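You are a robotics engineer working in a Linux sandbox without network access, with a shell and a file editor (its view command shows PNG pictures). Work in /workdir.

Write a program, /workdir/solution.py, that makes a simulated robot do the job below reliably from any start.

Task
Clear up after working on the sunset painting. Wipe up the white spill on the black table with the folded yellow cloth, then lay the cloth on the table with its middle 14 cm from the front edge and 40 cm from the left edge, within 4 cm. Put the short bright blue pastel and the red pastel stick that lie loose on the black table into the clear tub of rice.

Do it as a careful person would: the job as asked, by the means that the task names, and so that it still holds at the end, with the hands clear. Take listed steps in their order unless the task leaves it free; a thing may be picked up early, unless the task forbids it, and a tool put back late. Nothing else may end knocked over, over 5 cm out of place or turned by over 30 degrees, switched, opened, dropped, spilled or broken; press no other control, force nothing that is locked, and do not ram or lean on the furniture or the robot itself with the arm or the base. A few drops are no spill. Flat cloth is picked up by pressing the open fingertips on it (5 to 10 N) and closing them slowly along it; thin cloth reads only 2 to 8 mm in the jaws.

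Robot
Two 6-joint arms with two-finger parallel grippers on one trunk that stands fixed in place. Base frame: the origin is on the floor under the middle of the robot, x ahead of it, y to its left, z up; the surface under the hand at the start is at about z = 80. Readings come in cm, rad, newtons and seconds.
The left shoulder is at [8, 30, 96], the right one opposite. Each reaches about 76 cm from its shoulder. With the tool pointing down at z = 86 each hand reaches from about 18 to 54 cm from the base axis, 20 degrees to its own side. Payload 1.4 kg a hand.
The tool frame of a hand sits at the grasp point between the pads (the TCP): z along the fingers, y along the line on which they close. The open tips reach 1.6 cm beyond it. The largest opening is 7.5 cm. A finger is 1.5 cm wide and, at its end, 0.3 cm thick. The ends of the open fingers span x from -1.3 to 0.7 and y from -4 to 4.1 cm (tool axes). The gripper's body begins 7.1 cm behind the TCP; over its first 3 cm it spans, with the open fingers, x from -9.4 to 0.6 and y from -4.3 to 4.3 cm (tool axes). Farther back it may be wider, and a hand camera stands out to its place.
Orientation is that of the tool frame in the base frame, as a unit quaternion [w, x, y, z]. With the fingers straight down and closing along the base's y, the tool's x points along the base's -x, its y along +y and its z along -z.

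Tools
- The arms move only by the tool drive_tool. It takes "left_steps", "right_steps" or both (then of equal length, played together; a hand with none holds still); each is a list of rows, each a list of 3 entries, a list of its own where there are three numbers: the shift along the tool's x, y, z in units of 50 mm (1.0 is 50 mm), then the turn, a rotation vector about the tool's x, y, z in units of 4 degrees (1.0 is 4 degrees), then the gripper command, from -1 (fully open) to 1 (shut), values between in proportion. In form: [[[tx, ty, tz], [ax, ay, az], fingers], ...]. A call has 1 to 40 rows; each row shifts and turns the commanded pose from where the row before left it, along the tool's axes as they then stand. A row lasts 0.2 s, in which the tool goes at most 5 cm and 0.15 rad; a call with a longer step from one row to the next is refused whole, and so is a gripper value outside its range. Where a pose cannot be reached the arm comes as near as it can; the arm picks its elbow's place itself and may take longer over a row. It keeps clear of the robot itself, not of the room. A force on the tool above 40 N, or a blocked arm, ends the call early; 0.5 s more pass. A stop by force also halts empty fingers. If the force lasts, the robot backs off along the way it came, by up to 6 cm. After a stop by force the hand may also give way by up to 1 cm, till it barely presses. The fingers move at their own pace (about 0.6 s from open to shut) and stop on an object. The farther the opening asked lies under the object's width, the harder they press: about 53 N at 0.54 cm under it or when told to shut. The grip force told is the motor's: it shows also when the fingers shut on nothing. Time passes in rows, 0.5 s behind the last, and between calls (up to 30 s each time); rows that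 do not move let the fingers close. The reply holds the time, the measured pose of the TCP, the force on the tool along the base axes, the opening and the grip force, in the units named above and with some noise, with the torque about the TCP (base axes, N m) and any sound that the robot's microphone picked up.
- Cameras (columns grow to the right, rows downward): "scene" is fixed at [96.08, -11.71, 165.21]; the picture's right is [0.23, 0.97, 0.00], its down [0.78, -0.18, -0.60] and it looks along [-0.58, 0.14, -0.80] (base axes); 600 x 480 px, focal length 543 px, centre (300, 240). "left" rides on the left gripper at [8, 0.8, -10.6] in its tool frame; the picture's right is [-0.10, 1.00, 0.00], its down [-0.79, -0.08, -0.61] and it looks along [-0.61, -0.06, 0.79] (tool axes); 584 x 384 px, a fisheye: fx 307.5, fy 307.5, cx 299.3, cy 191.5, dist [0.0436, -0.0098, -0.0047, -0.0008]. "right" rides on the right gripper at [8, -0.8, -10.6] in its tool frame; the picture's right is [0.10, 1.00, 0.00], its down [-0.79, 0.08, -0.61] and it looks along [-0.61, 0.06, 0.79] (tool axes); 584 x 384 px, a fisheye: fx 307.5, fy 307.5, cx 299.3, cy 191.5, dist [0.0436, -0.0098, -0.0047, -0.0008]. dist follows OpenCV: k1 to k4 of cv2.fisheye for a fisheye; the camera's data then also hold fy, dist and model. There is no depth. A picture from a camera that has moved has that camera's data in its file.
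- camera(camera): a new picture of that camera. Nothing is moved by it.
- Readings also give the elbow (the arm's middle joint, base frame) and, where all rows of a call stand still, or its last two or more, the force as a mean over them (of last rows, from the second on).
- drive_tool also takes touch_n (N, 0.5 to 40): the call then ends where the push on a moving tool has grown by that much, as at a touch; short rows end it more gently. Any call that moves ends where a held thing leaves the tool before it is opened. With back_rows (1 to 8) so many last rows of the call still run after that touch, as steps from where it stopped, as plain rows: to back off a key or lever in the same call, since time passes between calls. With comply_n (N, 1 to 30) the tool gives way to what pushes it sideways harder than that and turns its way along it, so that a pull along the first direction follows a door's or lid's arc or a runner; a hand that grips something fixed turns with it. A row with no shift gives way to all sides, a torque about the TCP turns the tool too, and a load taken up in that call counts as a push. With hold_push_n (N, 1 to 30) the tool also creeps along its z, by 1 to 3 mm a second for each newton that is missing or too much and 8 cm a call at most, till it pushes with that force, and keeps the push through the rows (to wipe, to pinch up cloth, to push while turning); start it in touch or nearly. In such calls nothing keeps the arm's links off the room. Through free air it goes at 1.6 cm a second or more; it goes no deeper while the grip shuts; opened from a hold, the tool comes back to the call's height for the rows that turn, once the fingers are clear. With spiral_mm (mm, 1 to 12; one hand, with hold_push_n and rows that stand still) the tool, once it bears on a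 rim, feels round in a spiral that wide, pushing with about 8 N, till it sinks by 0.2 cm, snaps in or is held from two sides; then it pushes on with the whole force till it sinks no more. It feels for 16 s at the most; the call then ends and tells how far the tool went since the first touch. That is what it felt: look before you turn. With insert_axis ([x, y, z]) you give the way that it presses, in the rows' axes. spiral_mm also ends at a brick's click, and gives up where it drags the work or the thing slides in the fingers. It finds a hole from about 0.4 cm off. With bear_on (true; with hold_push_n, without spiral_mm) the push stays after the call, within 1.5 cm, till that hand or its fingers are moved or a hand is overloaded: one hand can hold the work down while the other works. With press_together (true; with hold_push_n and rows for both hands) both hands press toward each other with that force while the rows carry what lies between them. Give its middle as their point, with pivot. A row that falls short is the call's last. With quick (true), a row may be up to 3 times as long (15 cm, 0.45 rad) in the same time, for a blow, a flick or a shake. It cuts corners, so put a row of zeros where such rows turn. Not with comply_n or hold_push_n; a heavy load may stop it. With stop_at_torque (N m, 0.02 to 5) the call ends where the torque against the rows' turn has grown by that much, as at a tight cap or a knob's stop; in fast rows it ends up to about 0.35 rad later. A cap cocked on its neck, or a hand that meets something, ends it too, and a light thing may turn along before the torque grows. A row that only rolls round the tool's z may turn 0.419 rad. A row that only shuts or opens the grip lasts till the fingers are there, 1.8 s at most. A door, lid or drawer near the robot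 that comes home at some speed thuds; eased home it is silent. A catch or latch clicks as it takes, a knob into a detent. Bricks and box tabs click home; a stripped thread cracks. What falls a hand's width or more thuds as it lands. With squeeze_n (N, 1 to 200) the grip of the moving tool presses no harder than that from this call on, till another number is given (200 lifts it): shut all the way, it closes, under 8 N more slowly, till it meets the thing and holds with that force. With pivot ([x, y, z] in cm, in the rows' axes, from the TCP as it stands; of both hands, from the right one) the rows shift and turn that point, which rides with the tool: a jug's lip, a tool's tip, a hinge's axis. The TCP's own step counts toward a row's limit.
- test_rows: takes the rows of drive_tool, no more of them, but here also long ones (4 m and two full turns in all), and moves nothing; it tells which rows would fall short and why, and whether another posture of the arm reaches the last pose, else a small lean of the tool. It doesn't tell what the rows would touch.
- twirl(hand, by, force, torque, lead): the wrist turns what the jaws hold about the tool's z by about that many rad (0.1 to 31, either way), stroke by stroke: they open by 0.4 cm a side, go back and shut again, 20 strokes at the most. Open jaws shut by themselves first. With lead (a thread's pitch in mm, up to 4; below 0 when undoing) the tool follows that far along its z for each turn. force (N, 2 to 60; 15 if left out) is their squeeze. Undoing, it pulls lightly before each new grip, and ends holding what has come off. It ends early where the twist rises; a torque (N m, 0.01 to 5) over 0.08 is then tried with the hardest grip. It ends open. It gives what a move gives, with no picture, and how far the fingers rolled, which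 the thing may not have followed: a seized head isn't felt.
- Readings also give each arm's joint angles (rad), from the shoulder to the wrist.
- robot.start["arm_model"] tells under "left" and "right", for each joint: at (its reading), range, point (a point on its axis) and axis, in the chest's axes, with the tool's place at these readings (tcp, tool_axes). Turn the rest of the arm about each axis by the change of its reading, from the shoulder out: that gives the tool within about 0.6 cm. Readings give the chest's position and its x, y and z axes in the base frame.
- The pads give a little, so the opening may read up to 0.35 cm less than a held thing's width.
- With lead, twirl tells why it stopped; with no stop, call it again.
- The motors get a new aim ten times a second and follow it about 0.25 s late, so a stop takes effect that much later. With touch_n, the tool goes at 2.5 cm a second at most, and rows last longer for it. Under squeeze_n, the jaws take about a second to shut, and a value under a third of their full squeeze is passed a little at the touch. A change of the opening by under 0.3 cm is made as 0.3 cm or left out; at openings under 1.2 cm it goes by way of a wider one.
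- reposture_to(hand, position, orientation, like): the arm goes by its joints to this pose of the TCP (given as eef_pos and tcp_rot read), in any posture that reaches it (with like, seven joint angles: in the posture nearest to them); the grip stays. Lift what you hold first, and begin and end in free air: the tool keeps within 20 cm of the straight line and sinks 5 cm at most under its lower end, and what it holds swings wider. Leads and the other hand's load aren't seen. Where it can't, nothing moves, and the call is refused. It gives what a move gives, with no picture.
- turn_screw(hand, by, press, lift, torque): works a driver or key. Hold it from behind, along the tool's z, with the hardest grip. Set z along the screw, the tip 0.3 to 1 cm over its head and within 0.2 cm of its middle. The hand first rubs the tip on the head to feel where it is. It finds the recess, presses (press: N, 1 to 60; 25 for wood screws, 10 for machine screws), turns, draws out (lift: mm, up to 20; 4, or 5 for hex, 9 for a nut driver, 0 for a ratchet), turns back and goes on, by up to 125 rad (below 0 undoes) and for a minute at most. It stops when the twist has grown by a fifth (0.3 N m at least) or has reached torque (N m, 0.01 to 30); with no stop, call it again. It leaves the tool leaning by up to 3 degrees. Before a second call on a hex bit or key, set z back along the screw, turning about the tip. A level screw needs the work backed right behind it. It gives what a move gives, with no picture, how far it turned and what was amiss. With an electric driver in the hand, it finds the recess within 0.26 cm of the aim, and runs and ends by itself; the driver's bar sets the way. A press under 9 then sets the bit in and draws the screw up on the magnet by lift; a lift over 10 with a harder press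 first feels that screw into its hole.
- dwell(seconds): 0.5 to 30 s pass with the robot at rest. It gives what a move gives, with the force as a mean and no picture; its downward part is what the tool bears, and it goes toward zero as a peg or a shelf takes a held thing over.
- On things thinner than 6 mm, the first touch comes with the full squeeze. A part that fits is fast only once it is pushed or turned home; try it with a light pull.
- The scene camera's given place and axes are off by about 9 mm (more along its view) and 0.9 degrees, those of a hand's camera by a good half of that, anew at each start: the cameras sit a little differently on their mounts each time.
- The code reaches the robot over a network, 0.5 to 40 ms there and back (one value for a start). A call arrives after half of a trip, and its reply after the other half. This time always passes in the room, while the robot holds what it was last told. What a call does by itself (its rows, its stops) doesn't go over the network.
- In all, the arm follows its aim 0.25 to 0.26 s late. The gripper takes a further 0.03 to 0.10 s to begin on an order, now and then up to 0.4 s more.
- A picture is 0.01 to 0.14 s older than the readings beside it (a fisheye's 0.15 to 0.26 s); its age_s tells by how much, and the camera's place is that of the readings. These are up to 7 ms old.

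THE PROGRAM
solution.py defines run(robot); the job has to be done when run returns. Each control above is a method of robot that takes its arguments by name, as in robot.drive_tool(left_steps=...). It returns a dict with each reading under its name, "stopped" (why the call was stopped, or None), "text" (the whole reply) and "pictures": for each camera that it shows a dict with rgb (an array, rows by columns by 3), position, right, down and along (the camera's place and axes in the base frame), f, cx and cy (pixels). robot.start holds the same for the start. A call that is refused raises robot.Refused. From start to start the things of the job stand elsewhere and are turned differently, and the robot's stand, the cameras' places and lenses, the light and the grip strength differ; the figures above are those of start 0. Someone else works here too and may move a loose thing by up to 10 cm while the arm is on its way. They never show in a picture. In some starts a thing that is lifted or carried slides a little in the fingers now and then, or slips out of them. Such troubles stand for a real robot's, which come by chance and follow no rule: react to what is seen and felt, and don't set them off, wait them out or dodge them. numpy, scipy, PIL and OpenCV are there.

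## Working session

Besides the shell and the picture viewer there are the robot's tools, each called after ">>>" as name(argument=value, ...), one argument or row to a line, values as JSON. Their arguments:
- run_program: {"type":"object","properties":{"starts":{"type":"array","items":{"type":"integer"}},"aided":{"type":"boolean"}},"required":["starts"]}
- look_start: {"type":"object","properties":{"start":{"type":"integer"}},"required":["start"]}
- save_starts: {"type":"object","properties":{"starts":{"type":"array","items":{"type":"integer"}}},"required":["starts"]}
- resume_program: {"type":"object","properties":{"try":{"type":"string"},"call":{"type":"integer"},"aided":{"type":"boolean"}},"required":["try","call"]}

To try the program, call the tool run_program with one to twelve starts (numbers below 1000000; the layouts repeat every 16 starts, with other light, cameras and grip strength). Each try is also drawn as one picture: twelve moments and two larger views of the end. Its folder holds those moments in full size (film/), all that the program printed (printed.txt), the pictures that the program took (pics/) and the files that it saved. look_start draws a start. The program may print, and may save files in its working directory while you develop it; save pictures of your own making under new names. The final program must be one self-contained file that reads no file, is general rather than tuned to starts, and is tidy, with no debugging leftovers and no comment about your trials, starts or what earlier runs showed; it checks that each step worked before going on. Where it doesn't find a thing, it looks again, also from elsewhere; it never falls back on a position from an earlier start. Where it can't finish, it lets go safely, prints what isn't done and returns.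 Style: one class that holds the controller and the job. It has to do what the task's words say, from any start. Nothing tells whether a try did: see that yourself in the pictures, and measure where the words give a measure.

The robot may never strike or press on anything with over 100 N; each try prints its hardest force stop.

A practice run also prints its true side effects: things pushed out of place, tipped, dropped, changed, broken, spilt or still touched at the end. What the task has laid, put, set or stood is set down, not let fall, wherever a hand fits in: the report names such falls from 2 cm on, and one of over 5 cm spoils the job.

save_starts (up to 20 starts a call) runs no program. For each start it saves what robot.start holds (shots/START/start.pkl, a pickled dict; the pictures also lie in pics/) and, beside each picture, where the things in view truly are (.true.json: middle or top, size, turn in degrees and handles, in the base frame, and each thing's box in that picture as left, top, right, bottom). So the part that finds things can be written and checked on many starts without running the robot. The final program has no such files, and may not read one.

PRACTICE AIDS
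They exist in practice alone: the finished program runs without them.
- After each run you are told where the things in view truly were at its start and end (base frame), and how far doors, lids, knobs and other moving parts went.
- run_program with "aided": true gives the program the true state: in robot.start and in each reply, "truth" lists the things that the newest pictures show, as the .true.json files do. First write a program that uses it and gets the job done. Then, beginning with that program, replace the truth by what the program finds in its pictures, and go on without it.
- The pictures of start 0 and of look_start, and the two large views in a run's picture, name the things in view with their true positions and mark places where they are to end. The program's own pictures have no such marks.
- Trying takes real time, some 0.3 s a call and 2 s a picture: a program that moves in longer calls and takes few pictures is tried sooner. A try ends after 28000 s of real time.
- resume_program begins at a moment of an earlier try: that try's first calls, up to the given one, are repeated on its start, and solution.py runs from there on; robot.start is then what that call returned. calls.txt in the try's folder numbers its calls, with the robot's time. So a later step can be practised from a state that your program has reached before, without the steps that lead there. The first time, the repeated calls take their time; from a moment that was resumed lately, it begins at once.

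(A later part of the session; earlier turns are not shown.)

View /workdir/view/left0.png

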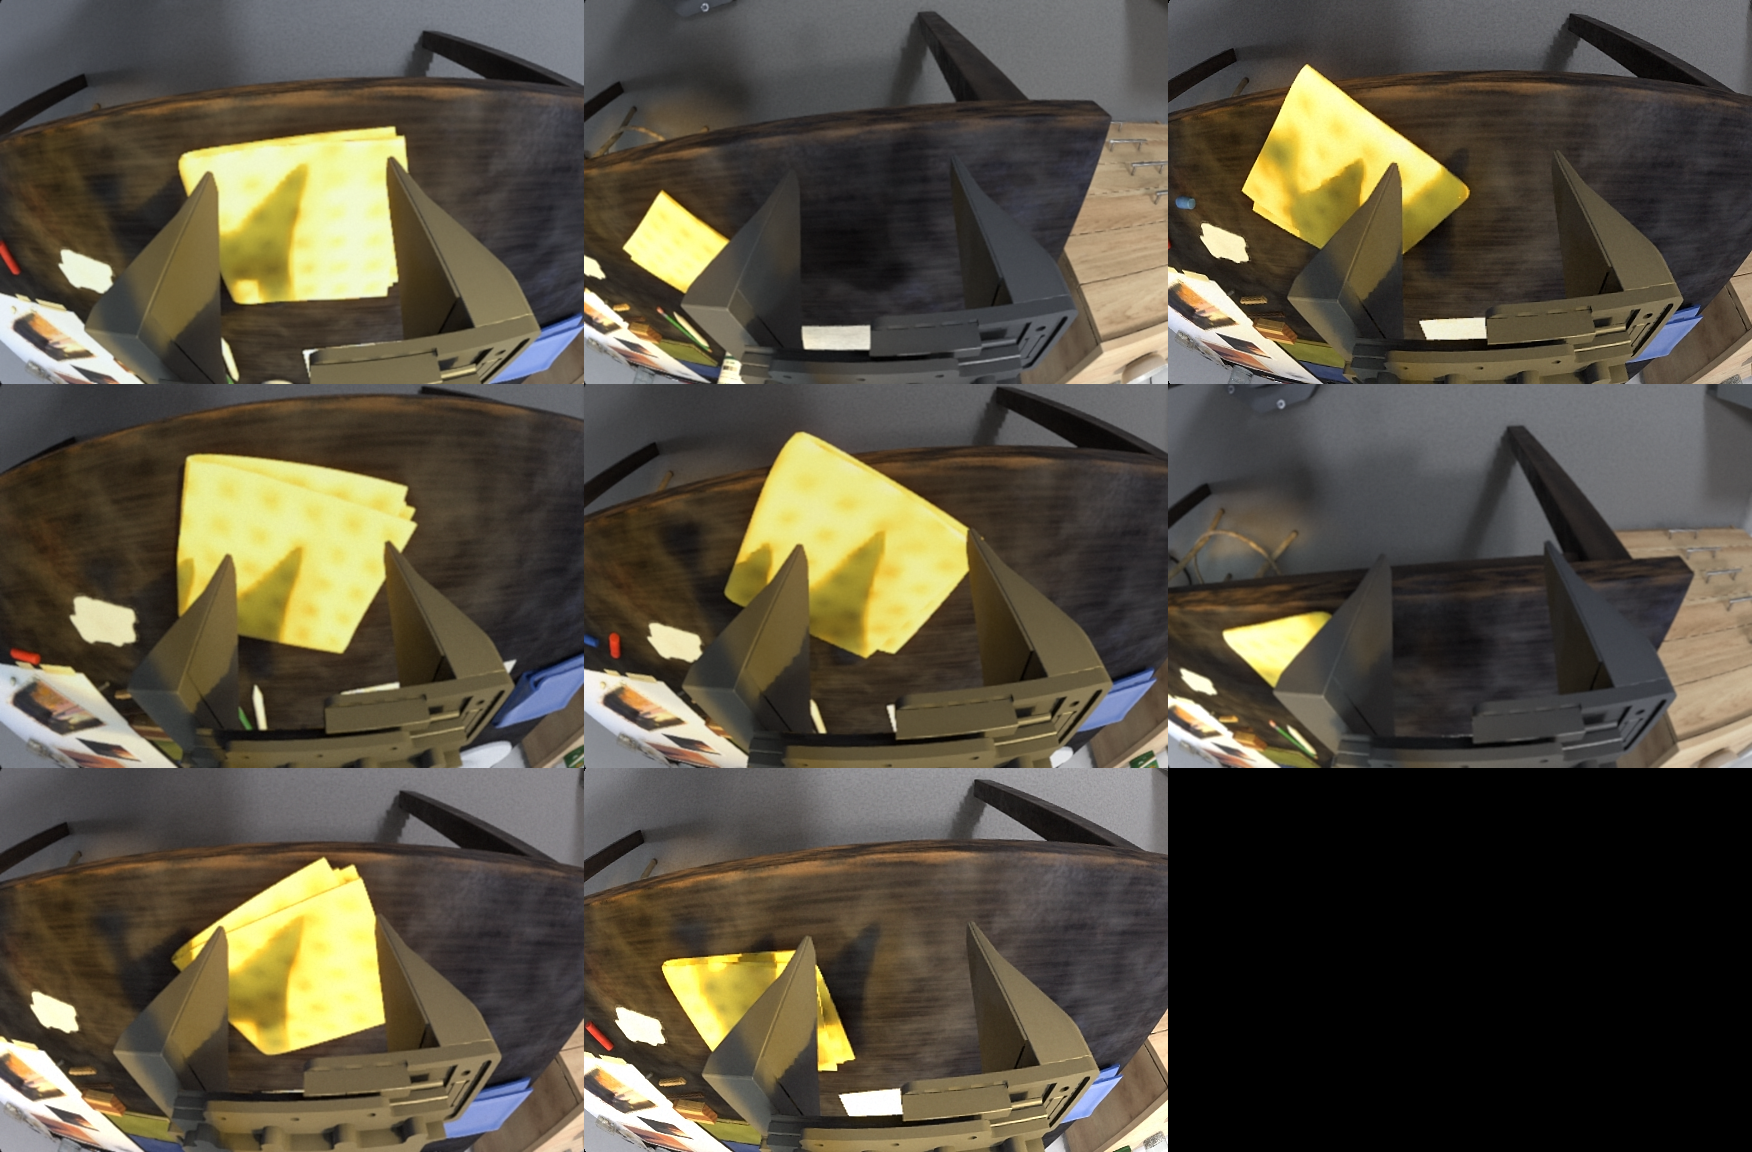

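View /workdir/runs/002_start1/pics/000_scene.png

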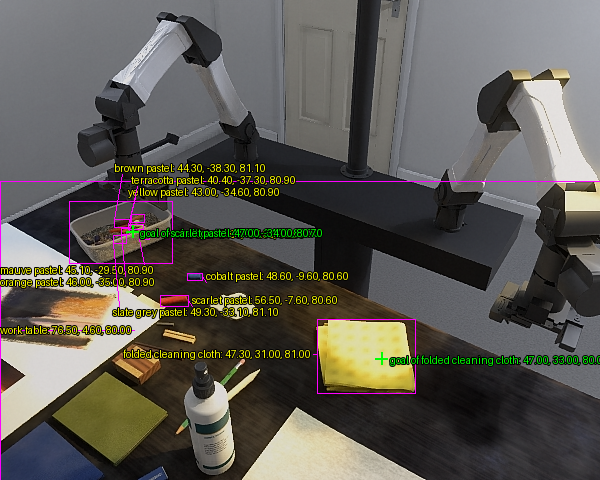

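```bash
cd /workdir; mkdir -p dev; cat > dev/lib.py <<'EOF'
import numpy as np, cv2, json, pickle
def project(p, P):
    P=np.asarray(P,float)
    d=P-np.asarray(p['position'],float)
    x=d@np.asarray(p['right']); y=d@np.asarray(p['down']); z=d@np.asarray(p['along'])
    if p.get('model')=='fisheye':
        r=np.hypot(x,y); th=np.arctan2(r,z); k=p['dist']
        td=th*(1+k[0]*th**2+k[1]*th**4+k[2]*th**6+k[3]*th**8)
        s=td/np.maximum(r,1e-9)
        u=p['f']*x*s+p['cx']; v=p['fy']*y*s+p['cy']
        bad=th>1.35
    else:
        u=p['f']*x/z+p['cx']; v=p.get('fy',p['f'])*y/z+p['cy']; bad=z<=0
    u=np.where(bad,-1e4,u)
    return np.stack([u,v],-1)
def ortho(p,x0=25,x1=85,y0=-70,y1=80,res=0.15,z=80):
    xs=np.arange(x1,x0,-res); ys=np.arange(y1,y0,-res)
    X,Y=np.meshgrid(xs,ys,indexing='ij')
    uv=project(p,np.stack([X,Y,np.full_like(X,z)],-1)).astype(np.float32)
    im=cv2.remap(np.ascontiguousarray(p['rgb']),uv[...,0],uv[...,1],cv2.INTER_LINEAR)
    return im,(lambda x,y:(int(round((y1-y)/res)),int(round((x1-x)/res))))
def load(i):
    s=pickle.load(open(f'/workdir/shots/{i}/start.pkl','rb'))
    seen={}
    for c in ('scene','left','right'):
        for t in json.load(open(f'/workdir/shots/{i}/pics/000_{c}.true.json'))['things']: seen[t['name']]=t
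    return s,seen
def loadpic(path):
    p=json.load(open(path[:-4]+'.json')); p['rgb']=cv2.imread(path)[...,::-1].copy()
    for k in ('position','right','down','along','dist'):
        if k in p: p[k]=np.array(p[k],float)
    return p
EOF
cat > dev/o1.py <<'EOF'
from lib import *
for g in range(2):
  ims=[]
  for i in range(g*8,g*8+8):
    s,t=load(i)
    im,px=ortho(s['pictures']['scene'],res=0.17)
    tb=t['work table']['top']
    fx=tb[0]-42.5; ly=tb[1]+67.4
    cv2.line(im,px(fx,-70),px(fx,ly),(0,255,0),1); cv2.line(im,px(85,ly),px(fx,ly),(0,255,0),1)
    for x in range(30,85,10):
        for y in range(-60,80,10): cv2.circle(im,px(x,y),1,(255,0,255),-1)
    cv2.circle(im,px(50,0),3,(255,0,255),1)
    for n in('cobalt pastel','scarlet pastel','rice tub','folded cleaning cloth'):
        cv2.drawMarker(im,px(*t[n]['centre'][:2]),(0,255,255),0,8)
    cv2.putText(im,str(i),(5,20),0,0.7,(255,0,0),2)
    ims.append(im)
  cv2.imwrite(f'/workdir/view/o{g}.png',np.vstack([np.hstack(ims[k:k+2]) for k in range(0,8,2)])[...,::-1])
EOF
cd dev; python o1.py
```

```text
(no output)
```

View /workdir/view/o0.png

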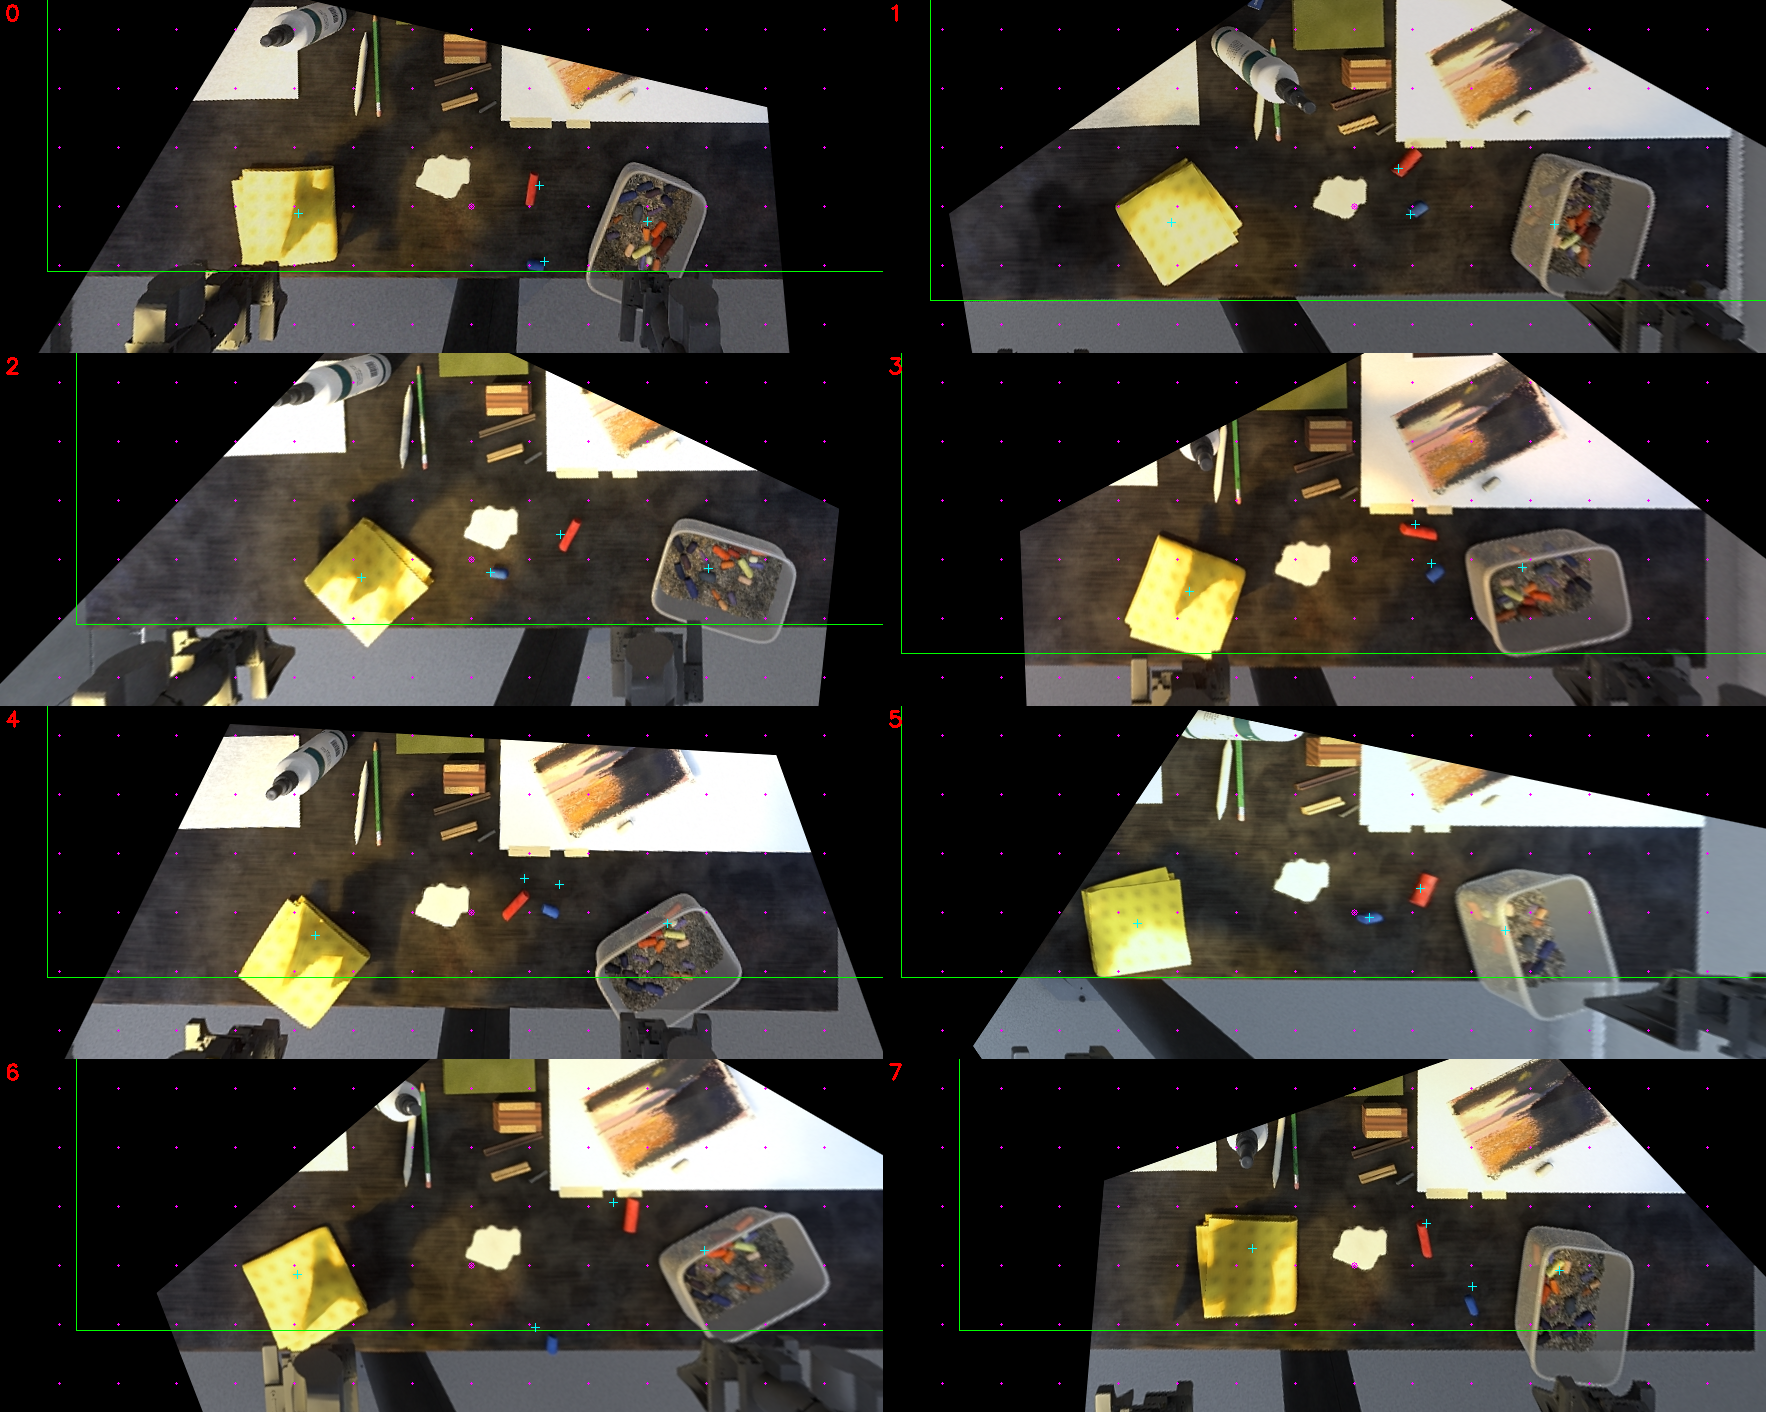

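View /workdir/view/o1.png

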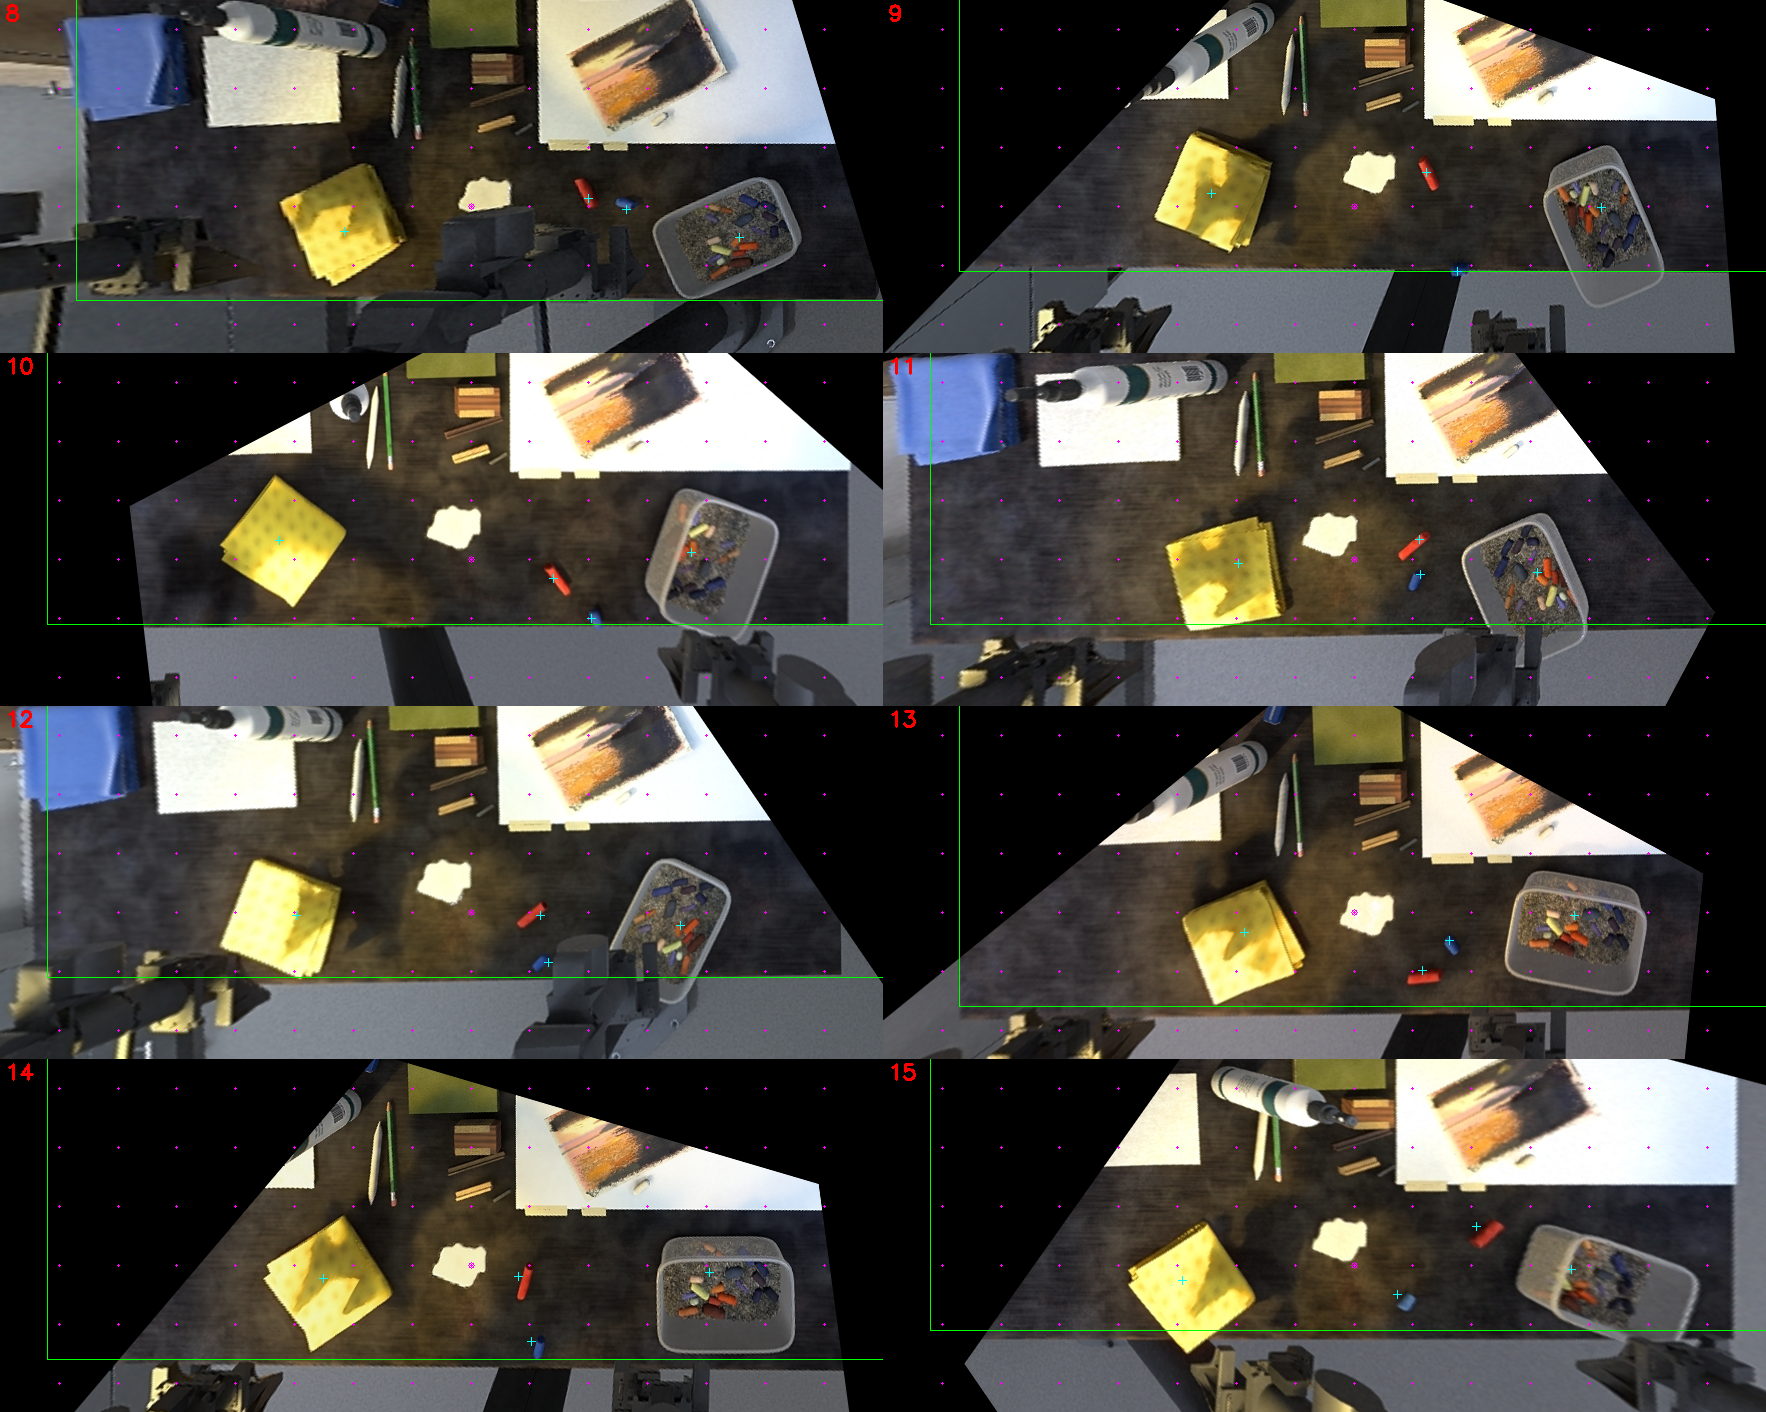

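```bash
cd /workdir; cat > dev/base.py <<'EOF'
import numpy as np, cv2, pickle
from scipy.spatial.transform import Rotation as Rot
np.set_printoptions(precision=2, suppress=True, linewidth=200)
def quat(q): return Rot.from_quat([q[1],q[2],q[3],q[0]]).as_matrix()
DOWN=np.diag([-1.,1,-1])
def rz(a): return Rot.from_rotvec([0,0,a]).as_matrix()
class B:
    def __init__(s,robot):
        s.r=robot; s.last=robot.start; s.log=[]
        s.cmd={h:s.pose(h) for h in('left','right')}
        s.grip={'left':-1.,'right':-1.}
    def pose(s,h): return np.array(s.last[h+'_eef_pos'],float),quat(s.last[h+'_tcp_rot'])
    def note(s,tag,h,r):
        s.last={**s.last,**r}
        p,R=s.pose(h); cp,cR=s.cmd[h]
        print(tag,'t',r.get('clock'),'p',p,'dp',p-cp,'dR',np.degrees(Rot.from_matrix(R@cR.T).as_rotvec()),'F',r.get(h+'_force'),'gap',r.get(h+'_finger_gap'),r.get(h+'_grasp_force'),'stop',r.get('stopped'),list(r.get('pictures',{})))
        s.log.append((tag,{k:v for k,v in r.items()}))
    def rows(s,p0,R0,p1,R1,g,step=3.,turn=0.12):
        rv=Rot.from_matrix(R0.T@R1).as_rotvec()
        n=max(1,int(np.ceil(max(np.linalg.norm(p1-p0)/step,np.linalg.norm(rv)/turn))))
        out=[];R=R0
        for i in range(n):
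            out.append([list(R.T@(p1-p0)/n/5),list(np.degrees(rv)/n/4),g]); R=R@Rot.from_rotvec(rv/n).as_matrix()
        return out
    def go(s,h,p,R=None,g=None,step=3.,tag='go',still=0,**kw):
        p0,R0=s.cmd[h]; p=np.array(p,float); R=R0 if R is None else R
        if g is not None: s.grip[h]=g
        rows=s.rows(p0,R0,p,R,s.grip[h],step)+[[[0,0,0],[0,0,0],s.grip[h]]]*still
        r=s.r.drive_tool(**{h+'_steps':rows},**kw)
        s.cmd[h]=(p,R); s.note(tag,h,r); return r
    def cam(s,c):
        r=s.r.camera(camera=c); s.log.append(('cam',r)); return r['pictures'][c]
    def save(s): pickle.dump(s.log,open('log.pkl','wb'))
EOF
cat dev/base.py > solution.py; cat >> solution.py <<'EOF'
def run(robot):
    b=B(robot); h='left'
    T={t['name']:t for t in robot.start['truth']}
    c=np.array(T['folded cleaning cloth']['centre'])
    p,R=b.pose(h)
    r=b.go(h,p,R,tag='zero'); print(r['text']); print(r.keys())
    b.go(h,p,R,tag='zero')
    b.go(h,p+[0,0,10],DOWN,tag='up')
    b.go(h,p+[0,0,10],tag='zero')
    b.go(h,p+[0,0,10],tag='zero',still=3)
    b.go(h,[c[0],c[1],90],DOWN,tag='over')
    r=b.cam('left'); 
    b.go(h,[c[0],c[1],86],DOWN,tag='low')
    r=b.go(h,[c[0],c[1],80],step=0.5,touch_n=5,tag='touch'); print(r['text'])
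    b.cmd[h]=b.pose(h)
    r=b.go(h,*b.cmd[h],tag='zero',still=2)
    b.cam('left')
    rows=[[[0,0,0],[0,0,0],-1]]*5+[[[0,0,0],[0,0,0],float(g)] for g in np.linspace(-1,1,16)]+[[[0,0,0],[0,0,0],1]]*3
    r=robot.drive_tool(left_steps=rows,hold_push_n=8); b.grip[h]=1; b.note('pinch',h,r); print(r['text'])
    b.cam('left'); b.cam('scene')
    b.cmd[h]=b.pose(h)
    b.go(h,b.cmd[h][0]+[0,0,5],tag='lift',step=1)
    b.cam('left'); b.cam('scene')
    b.go(h,b.cmd[h][0]+[0,0,8],tag='lift',step=1)
    b.cam('left'); b.cam('scene')
    b.save()
EOF
```

```text
(no output)
```

>>> run_program(
  starts=[0],
  aided=true,
)

```text
start 0: the program ran to its end; ended at 20 s after 20 calls; force stops 0; side effects: cloth was laid on the spill, not wiped over it; picture: runs/003_start0/film.png
truly, at the start (base frame, cm): folded cleaning cloth middle [48.8, 29.3, 81.0], turned -176.0 degrees; work table top [81.5, 4.6, 80.0], turned -90.0 degrees; cobalt pastel middle [40.7, -12.4, 80.6], turned -100.0 degrees; rice tub middle [47.4, -30.0, 82.6], turned -21.0 degrees; scarlet pastel middle [53.5, -11.7, 80.6], turned 172.0 degrees; lavender pastel middle [41.6, -30.3, 80.8], turned -12.0 degrees; terracotta pastel middle [40.5, -32.6, 80.9], turned -12.0 degrees; pale green pastel middle [42.0, -31.4, 80.9], turned -9.0 degrees; yellow pastel middle [43.4, -30.2, 80.9], turned -60.0 degrees; pink pastel middle [43.6, -28.1, 80.9], turned -27.0 degrees; brown pastel middle [44.3, -34.0, 81.1], turned -39.0 degrees; red pastel middle [45.1, -32.7, 80.9], turned -37.0 degrees; orange pastel middle [46.3, -30.9, 80.9], turned -179.0 degrees; vermilion pastel middle [47.2, -33.0, 80.9], turned -41.0 degrees; mauve pastel middle [46.0, -25.3, 80.9], turned -68.0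 degrees; slate grey pastel middle [49.8, -29.4, 81.1], turned -14.0 degrees
truly, at the end (base frame, cm): folded cleaning cloth middle [48.8, 28.9, 81.0], turned -176.0 degrees; work table top [81.5, 4.6, 80.0], turned -90.0 degrees; cobalt pastel middle [40.7, -12.4, 80.6], turned -100.0 degrees; rice tub middle [47.4, -30.0, 82.6], turned -21.0 degrees; scarlet pastel middle [53.5, -11.7, 80.6], turned 172.0 degrees; lavender pastel middle [41.6, -30.3, 80.8], turned -12.0 degrees; terracotta pastel middle [40.5, -32.6, 80.9], turned -12.0 degrees; pale green pastel middle [42.0, -31.4, 80.9], turned -9.0 degrees; yellow pastel middle [43.4, -30.2, 80.9], turned -60.0 degrees; pink pastel middle [43.6, -28.1, 80.9], turned -27.0 degrees; brown pastel middle [44.3, -34.0, 81.1], turned -39.0 degrees; red pastel middle [45.1, -32.7, 80.9], turned -37.0 degrees; orange pastel middle [46.3, -30.9, 80.9], turned -179.0 degrees; vermilion pastel middle [47.2, -33.0, 80.9], turned -41.0 degrees; mauve pastel middle [46.0, -25.3, 80.9], turned -68.0 degrees; slate grey pastel middle [49.8, -29.4, 81.1], turned -14.0 degrees
.76] dR [ 0.23 -0.92  0.  ] F [-0.3, -0.7, -0.6] gap 7.51 0.0 stop stopped in row 8 (left hand): the force on the tool changed by as much as was asked; the commanded pose now lies on the row's line, as far along as the tool got []
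clock: 9.5
left_eef_pos: [49.04, 29.54, 83.76]
left_tcp_rot: [0.008, 0.0, 1.0, 0.002]
left_force: [-0.3, -0.7, -0.6]
left_wrist_torque: [-0.02, 0.03, -0.02]
left_finger_gap: 7.51
left_grasp_force: 0.0
left_joint angles: [0.01, 0.878, 0.0, 1.133, 1.115, 1.576, 0.012]
left_elbow: [28.3, 29.7, 112.89]
right_eef_pos: [39.76, -30.3, 88.42]
right_tcp_rot: [0.001, 0.0, 1.0, -0.003]
right_force: [-0.3, 0.4, 0.4]
right_wrist_torque: [0.03, -0.02, -0.01]
right_finger_gap: 7.51
right_grasp_force: 0.1
right_joint angles: [-0.005, 0.468, 0.0, 1.628, 1.044, 1.576, -0.007]
right_elbow: [19.89, -30.09, 119.6]
left joints allow a turn about the tool's z of: [2.094, -2.094]
chest position: [-0.01, -0.01, 96.02]
chest axes: [[1.0, 0.0, 0.0], [0.0, 1.0, 0.0], [0.0, 0.0, 1.0]]
stopped in row 8 (left hand): the force on the tool changed by as much as was asked; the commanded pose now lies on the row's line, as far along as the tool got
zero t 10.6 p [49.04 29.54 83.76] dp [0. 0. 0.] dR [0. 0. 0.] F [0.4, 0.0, 0.7] gap 7.51 0.1 stop None []
pinch t 16.1 p [49.39 30.35 83.33] dp [ 0.35  0.81 -0.43] dR [ 1.72 -1.37  0.13] F [-3.0, 1.7, 9.7] gap 0.0 38.8 stop None []
clock: 16.1
left_eef_pos: [49.39, 30.35, 83.33]
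left_tcp_rot: [0.02, -0.001, 1.0, 0.017]
left_force: [-3.0, 1.7, 9.7]
left_mean force: [1.3, 0.83, 7.93]
left_wrist_torque: [0.0, 0.02, -0.02]
left_finger_gap: 0.0
left_grasp_force: 38.8
left_joint angles: [0.005, 0.871, 0.0, 1.159, 1.072, 1.606, 0.007]
left_elbow: [28.21, 29.9, 112.99]
right_eef_pos: [39.76, -30.3, 88.42]
right_tcp_rot: [0.001, 0.0, 1.0, -0.003]
right_force: [-0.5, -0.4, -0.4]
right_mean force: [-0.06, 0.01, 0.14]
right_wrist_torque: [0.04, 0.02, -0.01]
right_finger_gap: 7.51
right_grasp_force: 0.1
right_joint angles: [-0.005, 0.468, 0.0, 1.628, 1.044, 1.576, -0.007]
right_elbow: [19.89, -30.09, 119.6]
left joints allow a turn about the tool's z of: [2.094, -2.094]
chest position: [-0.02, -0.01, 96.02]
chest axes: [[1.0, 0.0, 0.0002], [0.0, 1.0, 0.0001], [-0.0002, -0.0001, 1.0]]
lift t 17.7 p [49.27 29.95 85.84] dp [-0.12 -0.4  -2.49] dR [-1.26  0.92 -0.01] F [-8.8, 0.6, -0.8] gap 0.0 38.6 stop None []
lift t 19.9 p [52.48 30.03 93.38] dp [ 3.09 -0.32 -2.95] dR [-1.25 -6.2  -0.02] F [-13.7, 0.1, -6.7] gap 0.0 39.1 stop None []
```

```bash
cd /workdir/runs/003_start0; ls . pics film; grep -E '^(zero|up|over|low|touch|pinch|lift|dict)' printed.txt; cat calls.txt | cut -c1-200
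```

```text
.:
calls.txt
film
film.png
log.pkl
pics
printed.txt
solution.py

film:
00_0s.png
01_6s.png
02_6s.png
03_16s.png
04_16s.png
05_16s.png
06_16s.png
07_18s.png
08_18s.png
09_20s.png
10_20s.png
11_20s.png

pics:
000_left.json
000_left.png
000_right.json
000_right.png
000_scene.json
000_scene.png
008_left.json
008_left.png
012_left.json
012_left.png
015_left.json
015_left.png
016_scene.json
016_scene.png
018_left.json
018_left.png
019_scene.json
019_scene.png
021_left.json
021_left.png
022_scene.json
022_scene.png
zero t 0.7 p [39.81 29.91 88.49] dp [ 0.01 -0.02  0.  ] dR [ 0.    0.   -0.11] F [0.0, -0.4, -1.4] gap 7.51 0.0 stop None []
dict_keys(['stopped', 'text', 'clock', 'left_eef_pos', 'left_tcp_rot', 'left_force', 'left_mean force', 'left_wrist_torque', 'left_finger_gap', 'left_grasp_force', 'left_joint angles', 'left_elbow', 'right_eef_pos', 'right_tcp_rot', 'right_force', 'right_mean force', 'right_wrist_torque', 'right_finger_gap', 'right_grasp_force', 'right_joint angles', 'right_elbow', "left joints allow a turn about the tool's z of", 'chest position', 'chest axes', 'truth', 'pictures'])
zero t 1.5 p [39.81 29.91 88.49] dp [ 0.01 -0.02  0.  ] dR [ 0.    0.   -0.11] F [0.0, 0.4, -0.2] gap 7.51 0.1 stop None []
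up t 2.8 p [39.72 29.91 98.06] dp [-0.08 -0.02 -0.43] dR [ 0.23  0.46 -0.34] F [-5.7, 0.5, -3.7] gap 7.51 0.1 stop None []
zero t 3.5 p [39.74 29.89 98.19] dp [-0.06 -0.04 -0.3 ] dR [ 0.23  0.34 -0.34] F [-0.7, -0.1, -1.5] gap 7.51 0.1 stop None []
zero t 4.8 p [39.74 29.9  98.19] dp [-0.06 -0.03 -0.3 ] dR [ 0.23  0.34 -0.34] F [-1.0, 0.2, -1.2] gap 7.51 0.0 stop None []
over t 6.3 p [48.93 29.53 90.26] dp [0.13 0.23 0.26] dR [ 0.23 -1.15  0.  ] F [-11.0, 0.8, -1.2] gap 7.51 0.2 stop None []
low t 7.3 p [49.11 29.46 86.74] dp [0.31 0.16 0.74] dR [ 0.23 -1.03  0.  ] F [1.2, 0.3, 2.2] gap 7.51 0.0 stop None []
touch t 9.5 p [49.04 29.54 83.76] dp [0.24 0.24 3.76] dR [ 0.23 -0.92  0.  ] F [-0.3, -0.7, -0.6] gap 7.51 0.0 stop stopped in row 8 (left hand): the force on the tool changed by as much as was asked; the commanded pose now lies on the row's line, as far along as the tool got []
zero t 10.6 p [49.04 29.54 83.76] dp [0. 0. 0.] dR [0. 0. 0.] F [0.4, 0.0, 0.7] gap 7.51 0.1 stop None []
pinch t 16.1 p [49.39 30.35 83.33] dp [ 0.35  0.81 -0.43] dR [ 1.72 -1.37  0.13] F [-3.0, 1.7, 9.7] gap 0.0 38.8 stop None []
lift t 17.7 p [49.27 29.95 85.84] dp [-0.12 -0.4  -2.49] dR [-1.26  0.92 -0.01] F [-8.8, 0.6, -0.8] gap 0.0 38.6 stop None []
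lift t 19.9 p [52.48 30.03 93.38] dp [ 3.09 -0.32 -2.95] dR [-1.25 -6.2  -0.02] F [-13.7, 0.1, -6.7] gap 0.0 39.1 stop None []
1 0.7 s drive_tool
2 1.5 s drive_tool
3 2.8 s drive_tool
4 3.5 s drive_tool
5 4.8 s drive_tool
6 6.3 s drive_tool
7 6.4 s camera
8 7.3 s drive_tool
9 9.5 s drive_tool
10 10.6 s drive_tool
11 10.6 s camera
12 16.1 s drive_tool
13 16.2 s camera
14 16.2 s camera
15 17.7 s drive_tool
16 17.7 s camera
17 17.7 s camera
18 19.9 s drive_tool
19 19.9 s camera
20 19.9 s camera
```

View /workdir/runs/003_start0/film.png

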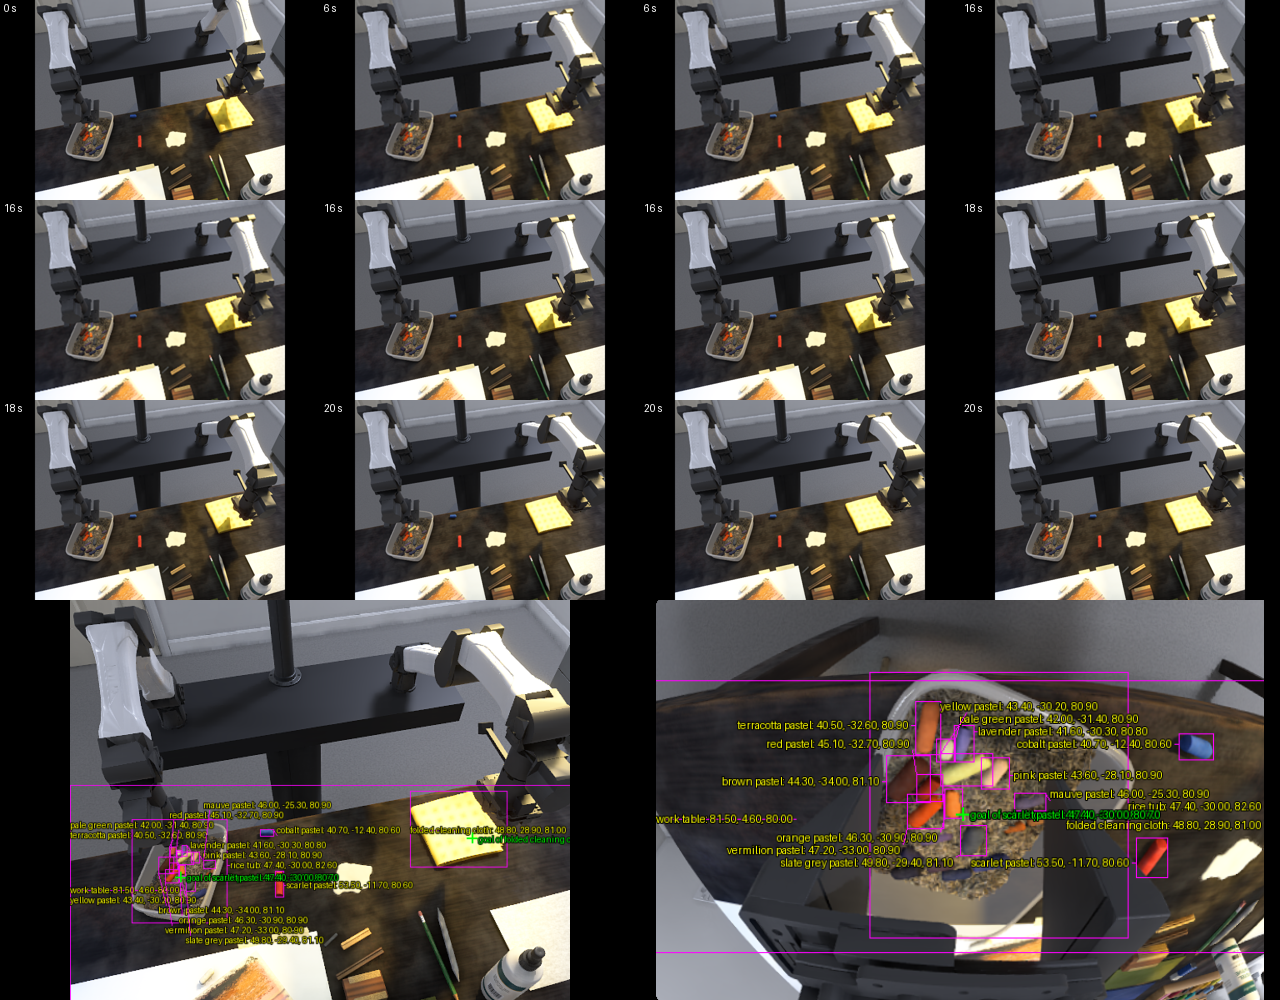

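```bash
cd /workdir; cat > dev/mont.py <<'EOF'
import sys,cv2,numpy as np,glob,os
# usage: mont.py out cols scale files...
out,cols,sc=sys.argv[1],int(sys.argv[2]),float(sys.argv[3])
ims=[]
for f in sys.argv[4:]:
    im=cv2.imread(f); im=cv2.resize(im,None,fx=sc,fy=sc,interpolation=cv2.INTER_AREA if sc<1 else cv2.INTER_CUBIC)
    cv2.putText(im,os.path.basename(f)[:-4],(3,14),0,0.5,(0,0,255),1); ims.append(im)
H=max(i.shape[0] for i in ims);W=max(i.shape[1] for i in ims)
rows=(len(ims)+cols-1)//cols
o=np.zeros((H*rows,W*cols,3),np.uint8)
for k,i in enumerate(ims): o[k//cols*H:k//cols*H+i.shape[0],k%cols*W:k%cols*W+i.shape[1]]=i
cv2.imwrite(out,o)
EOF
python dev/mont.py view/m.png 2 1 runs/003_start0/pics/0{08,12,15,18}_left.png
```

```text
(no output)
```

View /workdir/view/m.png

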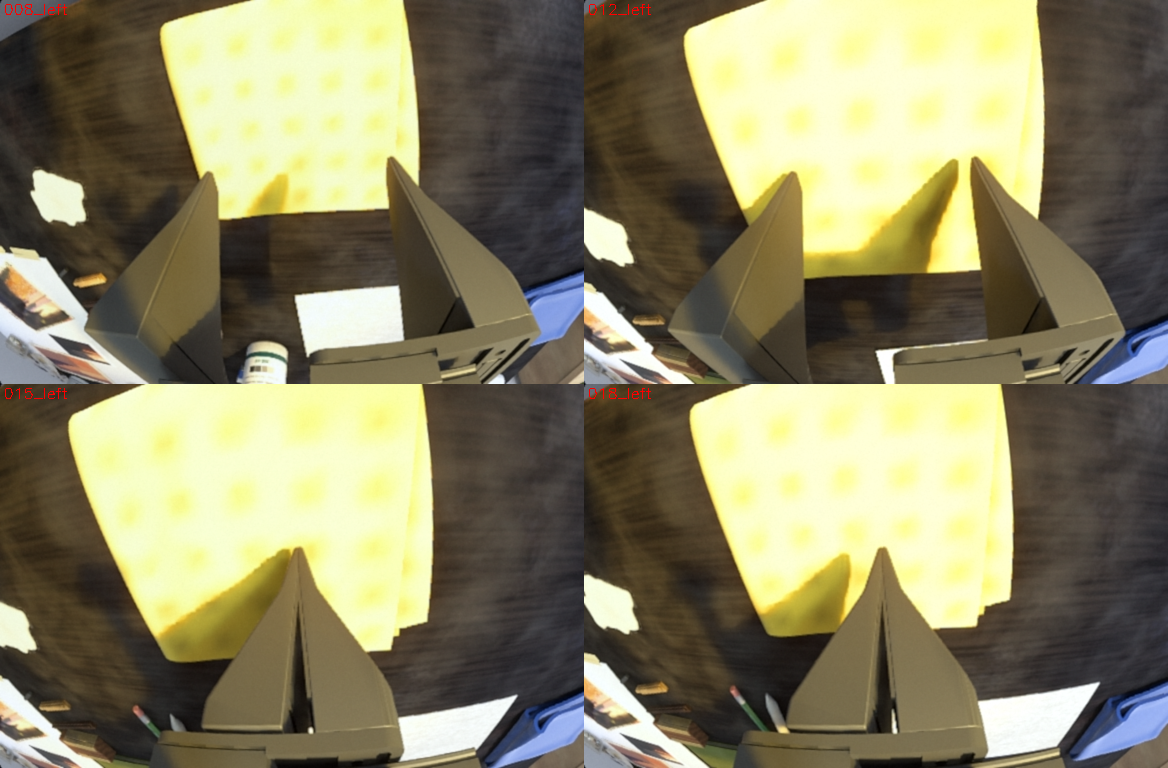

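```bash
cd /workdir; cat >> dev/base.py <<'EOF'
from scipy.optimize import least_squares
def lean(az,tilt,roll=0.):
    """fingers tilt outward by tilt toward azimuth az; roll about tool z"""
    return rz(az)@Rot.from_rotvec([0,-tilt,0]).as_matrix()@DOWN@rz(roll)
class Kin:
    def __init__(s,start,h):
        m=start['arm_model'][h]; k=[0,1,3,4,5,6]; s.k=k
        s.at=np.array(m['at'])[k]; s.rng=np.array(m['range'])[k]
        s.pt=np.array(m['point'])[k]+start['chest position']; s.ax=np.array(m['axis'])[k]; s.ax/=np.linalg.norm(s.ax,axis=1)[:,None]
        s.tcp=np.array(m['tcp'])+start['chest position']; s.R0=Rot.from_matrix(np.array(m['tool_axes']).T).as_matrix()
    def fk(s,q):
        Rs=Rot.from_rotvec(s.ax*(q-s.at)[:,None]).as_matrix()
        p=s.tcp;R=s.R0
        for i in range(5,-1,-1):
            p=s.pt[i]+Rs[i]@(p-s.pt[i]);R=Rs[i]@R
        return p,R
    def ik(s,p,R,q0=None):
        def f(q):
            a,b=s.fk(q); return np.r_[a-p,20*Rot.from_matrix(b@R.T).as_rotvec()]
        r=least_squares(f,s.at if q0 is None else q0,bounds=(s.rng[:,0],s.rng[:,1]))
        return r.x,np.linalg.norm(r.fun)
EOF
cat > dev/k1.py <<'EOF'
exec(open('base.py').read())
from lib import *
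s,t=load(0)
log=pickle.load(open('../runs/003_start0/log.pkl','rb'))
K=Kin(s,'left')
for tag,r in log:
    if 'left_joint angles' in r:
        p,R=K.fk(np.array(r['left_joint angles'])[K.k]); print(tag,p-r['left_eef_pos'],np.degrees(Rot.from_matrix(R@quat(r['left_tcp_rot']).T).as_rotvec()))
for z in (82,84,90,96,104):
  for tilt in (0,10,20,30,40,50):
    out=[]
    for rad in range(30,72,1):
        q,e=K.ik(np.array([6+rad,30,z]),lean(0,np.radians(tilt)))
        if e<0.05: out.append((rad,q))
    ok=[r for r,q in out if q[2]>0.85]
    print(z,tilt,'max',out[-1][0],out[-1][1],'with margin',ok[-1] if ok else None,'min',out[0][0])
EOF
cd dev; python k1.py
```

```text
zero [-0.01 -0.01  0.02] [-0.05  0.02 -0.  ]
zero [-0.01 -0.01  0.02] [-0.05  0.02 -0.  ]
up [-0.01  0.03  0.02] [-0.04  0.02  0.17]
zero [-0.06 -0.01 -0.03] [-0.04  0.19  0.06]
zero [-0.01  0.04  0.01] [-0.04  0.07  0.17]
over [-0.03  0.04  0.04] [-0.06  0.13  0.  ]
low [-0.01  0.01 -0.02] [-0.06  0.01  0.  ]
touch [-0.04  0.05  0.01] [0.06 0.01 0.12]
zero [-0.02  0.05  0.01] [ 0.06 -0.04  0.12]
pinch [-0.03 -0.02  0.04] [0.06 0.   0.04]
lift [-0.03 -0.    0.01] [ 0.   -0.04  0.01]
lift [-0.03 -0.01  0.02] [-0.04 -0.03  0.05]
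82 0 max 48 [-0.    1.28  0.43  1.43  1.57 -0.  ] with margin 45 min 30
82 10 max 52 [-0.    1.25  0.48  1.24  1.57 -0.  ] with margin 49 min 30
82 20 max 56 [-0.    1.21  0.57  1.01  1.57 -0.  ] with margin 54 min 30
82 30 max 61 [-0.    1.37  0.3   0.95  1.57 -0.  ] with margin 58 min 30
82 40 max 65 [-0.    1.35  0.41  0.69  1.57 -0.  ] with margin 62 min 30
82 50 max 69 [-0.    1.48  0.24  0.55  1.57 -0.  ] with margin 66 min 30
84 0 max 47 [-0.    1.16  0.59  1.39  1.57 -0.  ] with margin 45 min 30
84 10 max 52 [-0.    1.33  0.24  1.4   1.57 -0.  ] with margin 49 min 30
84 20 max 56 [-0.    1.24  0.44  1.12  1.57 -0.  ] with margin 53 min 30
84 30 max 60 [-0.    1.2   0.55  0.87  1.57 -0.  ] with margin 58 min 30
84 40 max 64 [-0.    1.21  0.6   0.63  1.57 -0.  ] with margin 62 min 30
84 50 max 68 [-0.    1.27  0.58  0.42  1.57 -0.  ] with margin 66 min 30
90 0 max 45 [-0.    1.03  0.61  1.5   1.57 -0.  ] with margin 43 min 30
90 10 max 50 [-0.    1.16  0.33  1.48  1.57 -0.  ] with margin 47 min 30
90 20 max 54 [-0.    1.09  0.49  1.21  1.57 -0.  ] with margin 51 min 30
90 30 max 59 [-0.    1.24  0.24  1.14  1.57 -0.  ] with margin 56 min 30
90 40 max 63 [-0.    1.15  0.48  0.81  1.57 -0.  ] with margin 60 min 30
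90 50 max 67 [-0.    1.17  0.54  0.56  1.57 -0.  ] with margin 65 min 30
96 0 max 40 [-0.    0.73  0.91  1.5   1.57 -0.  ] with margin 40 min 30
96 10 max 47 [-0.    0.97  0.46  1.54  1.57 -0.  ] with margin 44 min 30
96 20 max 51 [-0.    0.92  0.56  1.31  1.57 -0.  ] with margin 49 min 30
96 30 max 56 [-0.    0.99  0.48  1.15  1.57 -0.  ] with margin 53 min 30
96 40 max 61 [-0.    1.08  0.37  0.99  1.57 -0.  ] with margin 58 min 30
96 50 max 65 [-0.    1.04  0.55  0.68  1.57 -0.  ] with margin 63 min 30Traceback (most recent call last):
  File "/workdir/dev/k1.py", line 16, in <module>
    print(z,tilt,'max',out[-1][0],out[-1][1],'with margin',ok[-1] if ok else None,'min',out[0][0])
                       ~~~^^^^
IndexError: list index out of range
```

```bash
cd /workdir; cat dev/base.py > solution.py; cat >> solution.py <<'EOF'
def run(robot):
    b=B(robot); h='left'
    def tr(r,n='folded cleaning cloth'):
        for t in r['truth']:
            if t['name']==n: print('   TRUE',t['centre'],t['yaw'],t['tilt'],t['foot_top_z'])
    def shot():
        r=robot.camera(camera='scene'); b.log.append(('cam',r)); tr(r)
    T={t['name']:t for t in robot.start['truth']}
    c=np.array(T['folded cleaning cloth']['centre'])
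    R=lean(np.radians(-15),np.radians(25))
    b.go(h,[c[0],c[1],90],R,tag='over')
    b.go(h,[c[0],c[1],86],tag='low')
    b.cam('left')
    for z in (84,83,82,81,80):
        b.go(h,[c[0],c[1],z],step=0.5,tag='press %g'%z,still=2)
        print(b.last['left_mean force'])
    b.cam('left'); shot()
    b.go(h,[c[0]+2,c[1]-8,80],step=1,tag='slide'); shot(); b.cam('left')
    b.go(h,[53,c[1]-16,80],step=1,tag='slide'); shot()
    b.go(h,[53,4,80],step=1,tag='slide'); shot()
    b.go(h,[53,22,80],step=1,tag='slide'); shot(); b.cam('left')
    b.go(h,[53,4,80],step=1,tag='slide')
    b.go(h,[53,22,80],step=1,tag='slide'); shot(); b.cam('left')
    b.go(h,[52,33,80],step=1,tag='slide'); shot()
    b.go(h,[50,33,90],step=1,tag='up'); shot(); b.cam('left')
    b.save()
EOF
```

```text
(no output)
```

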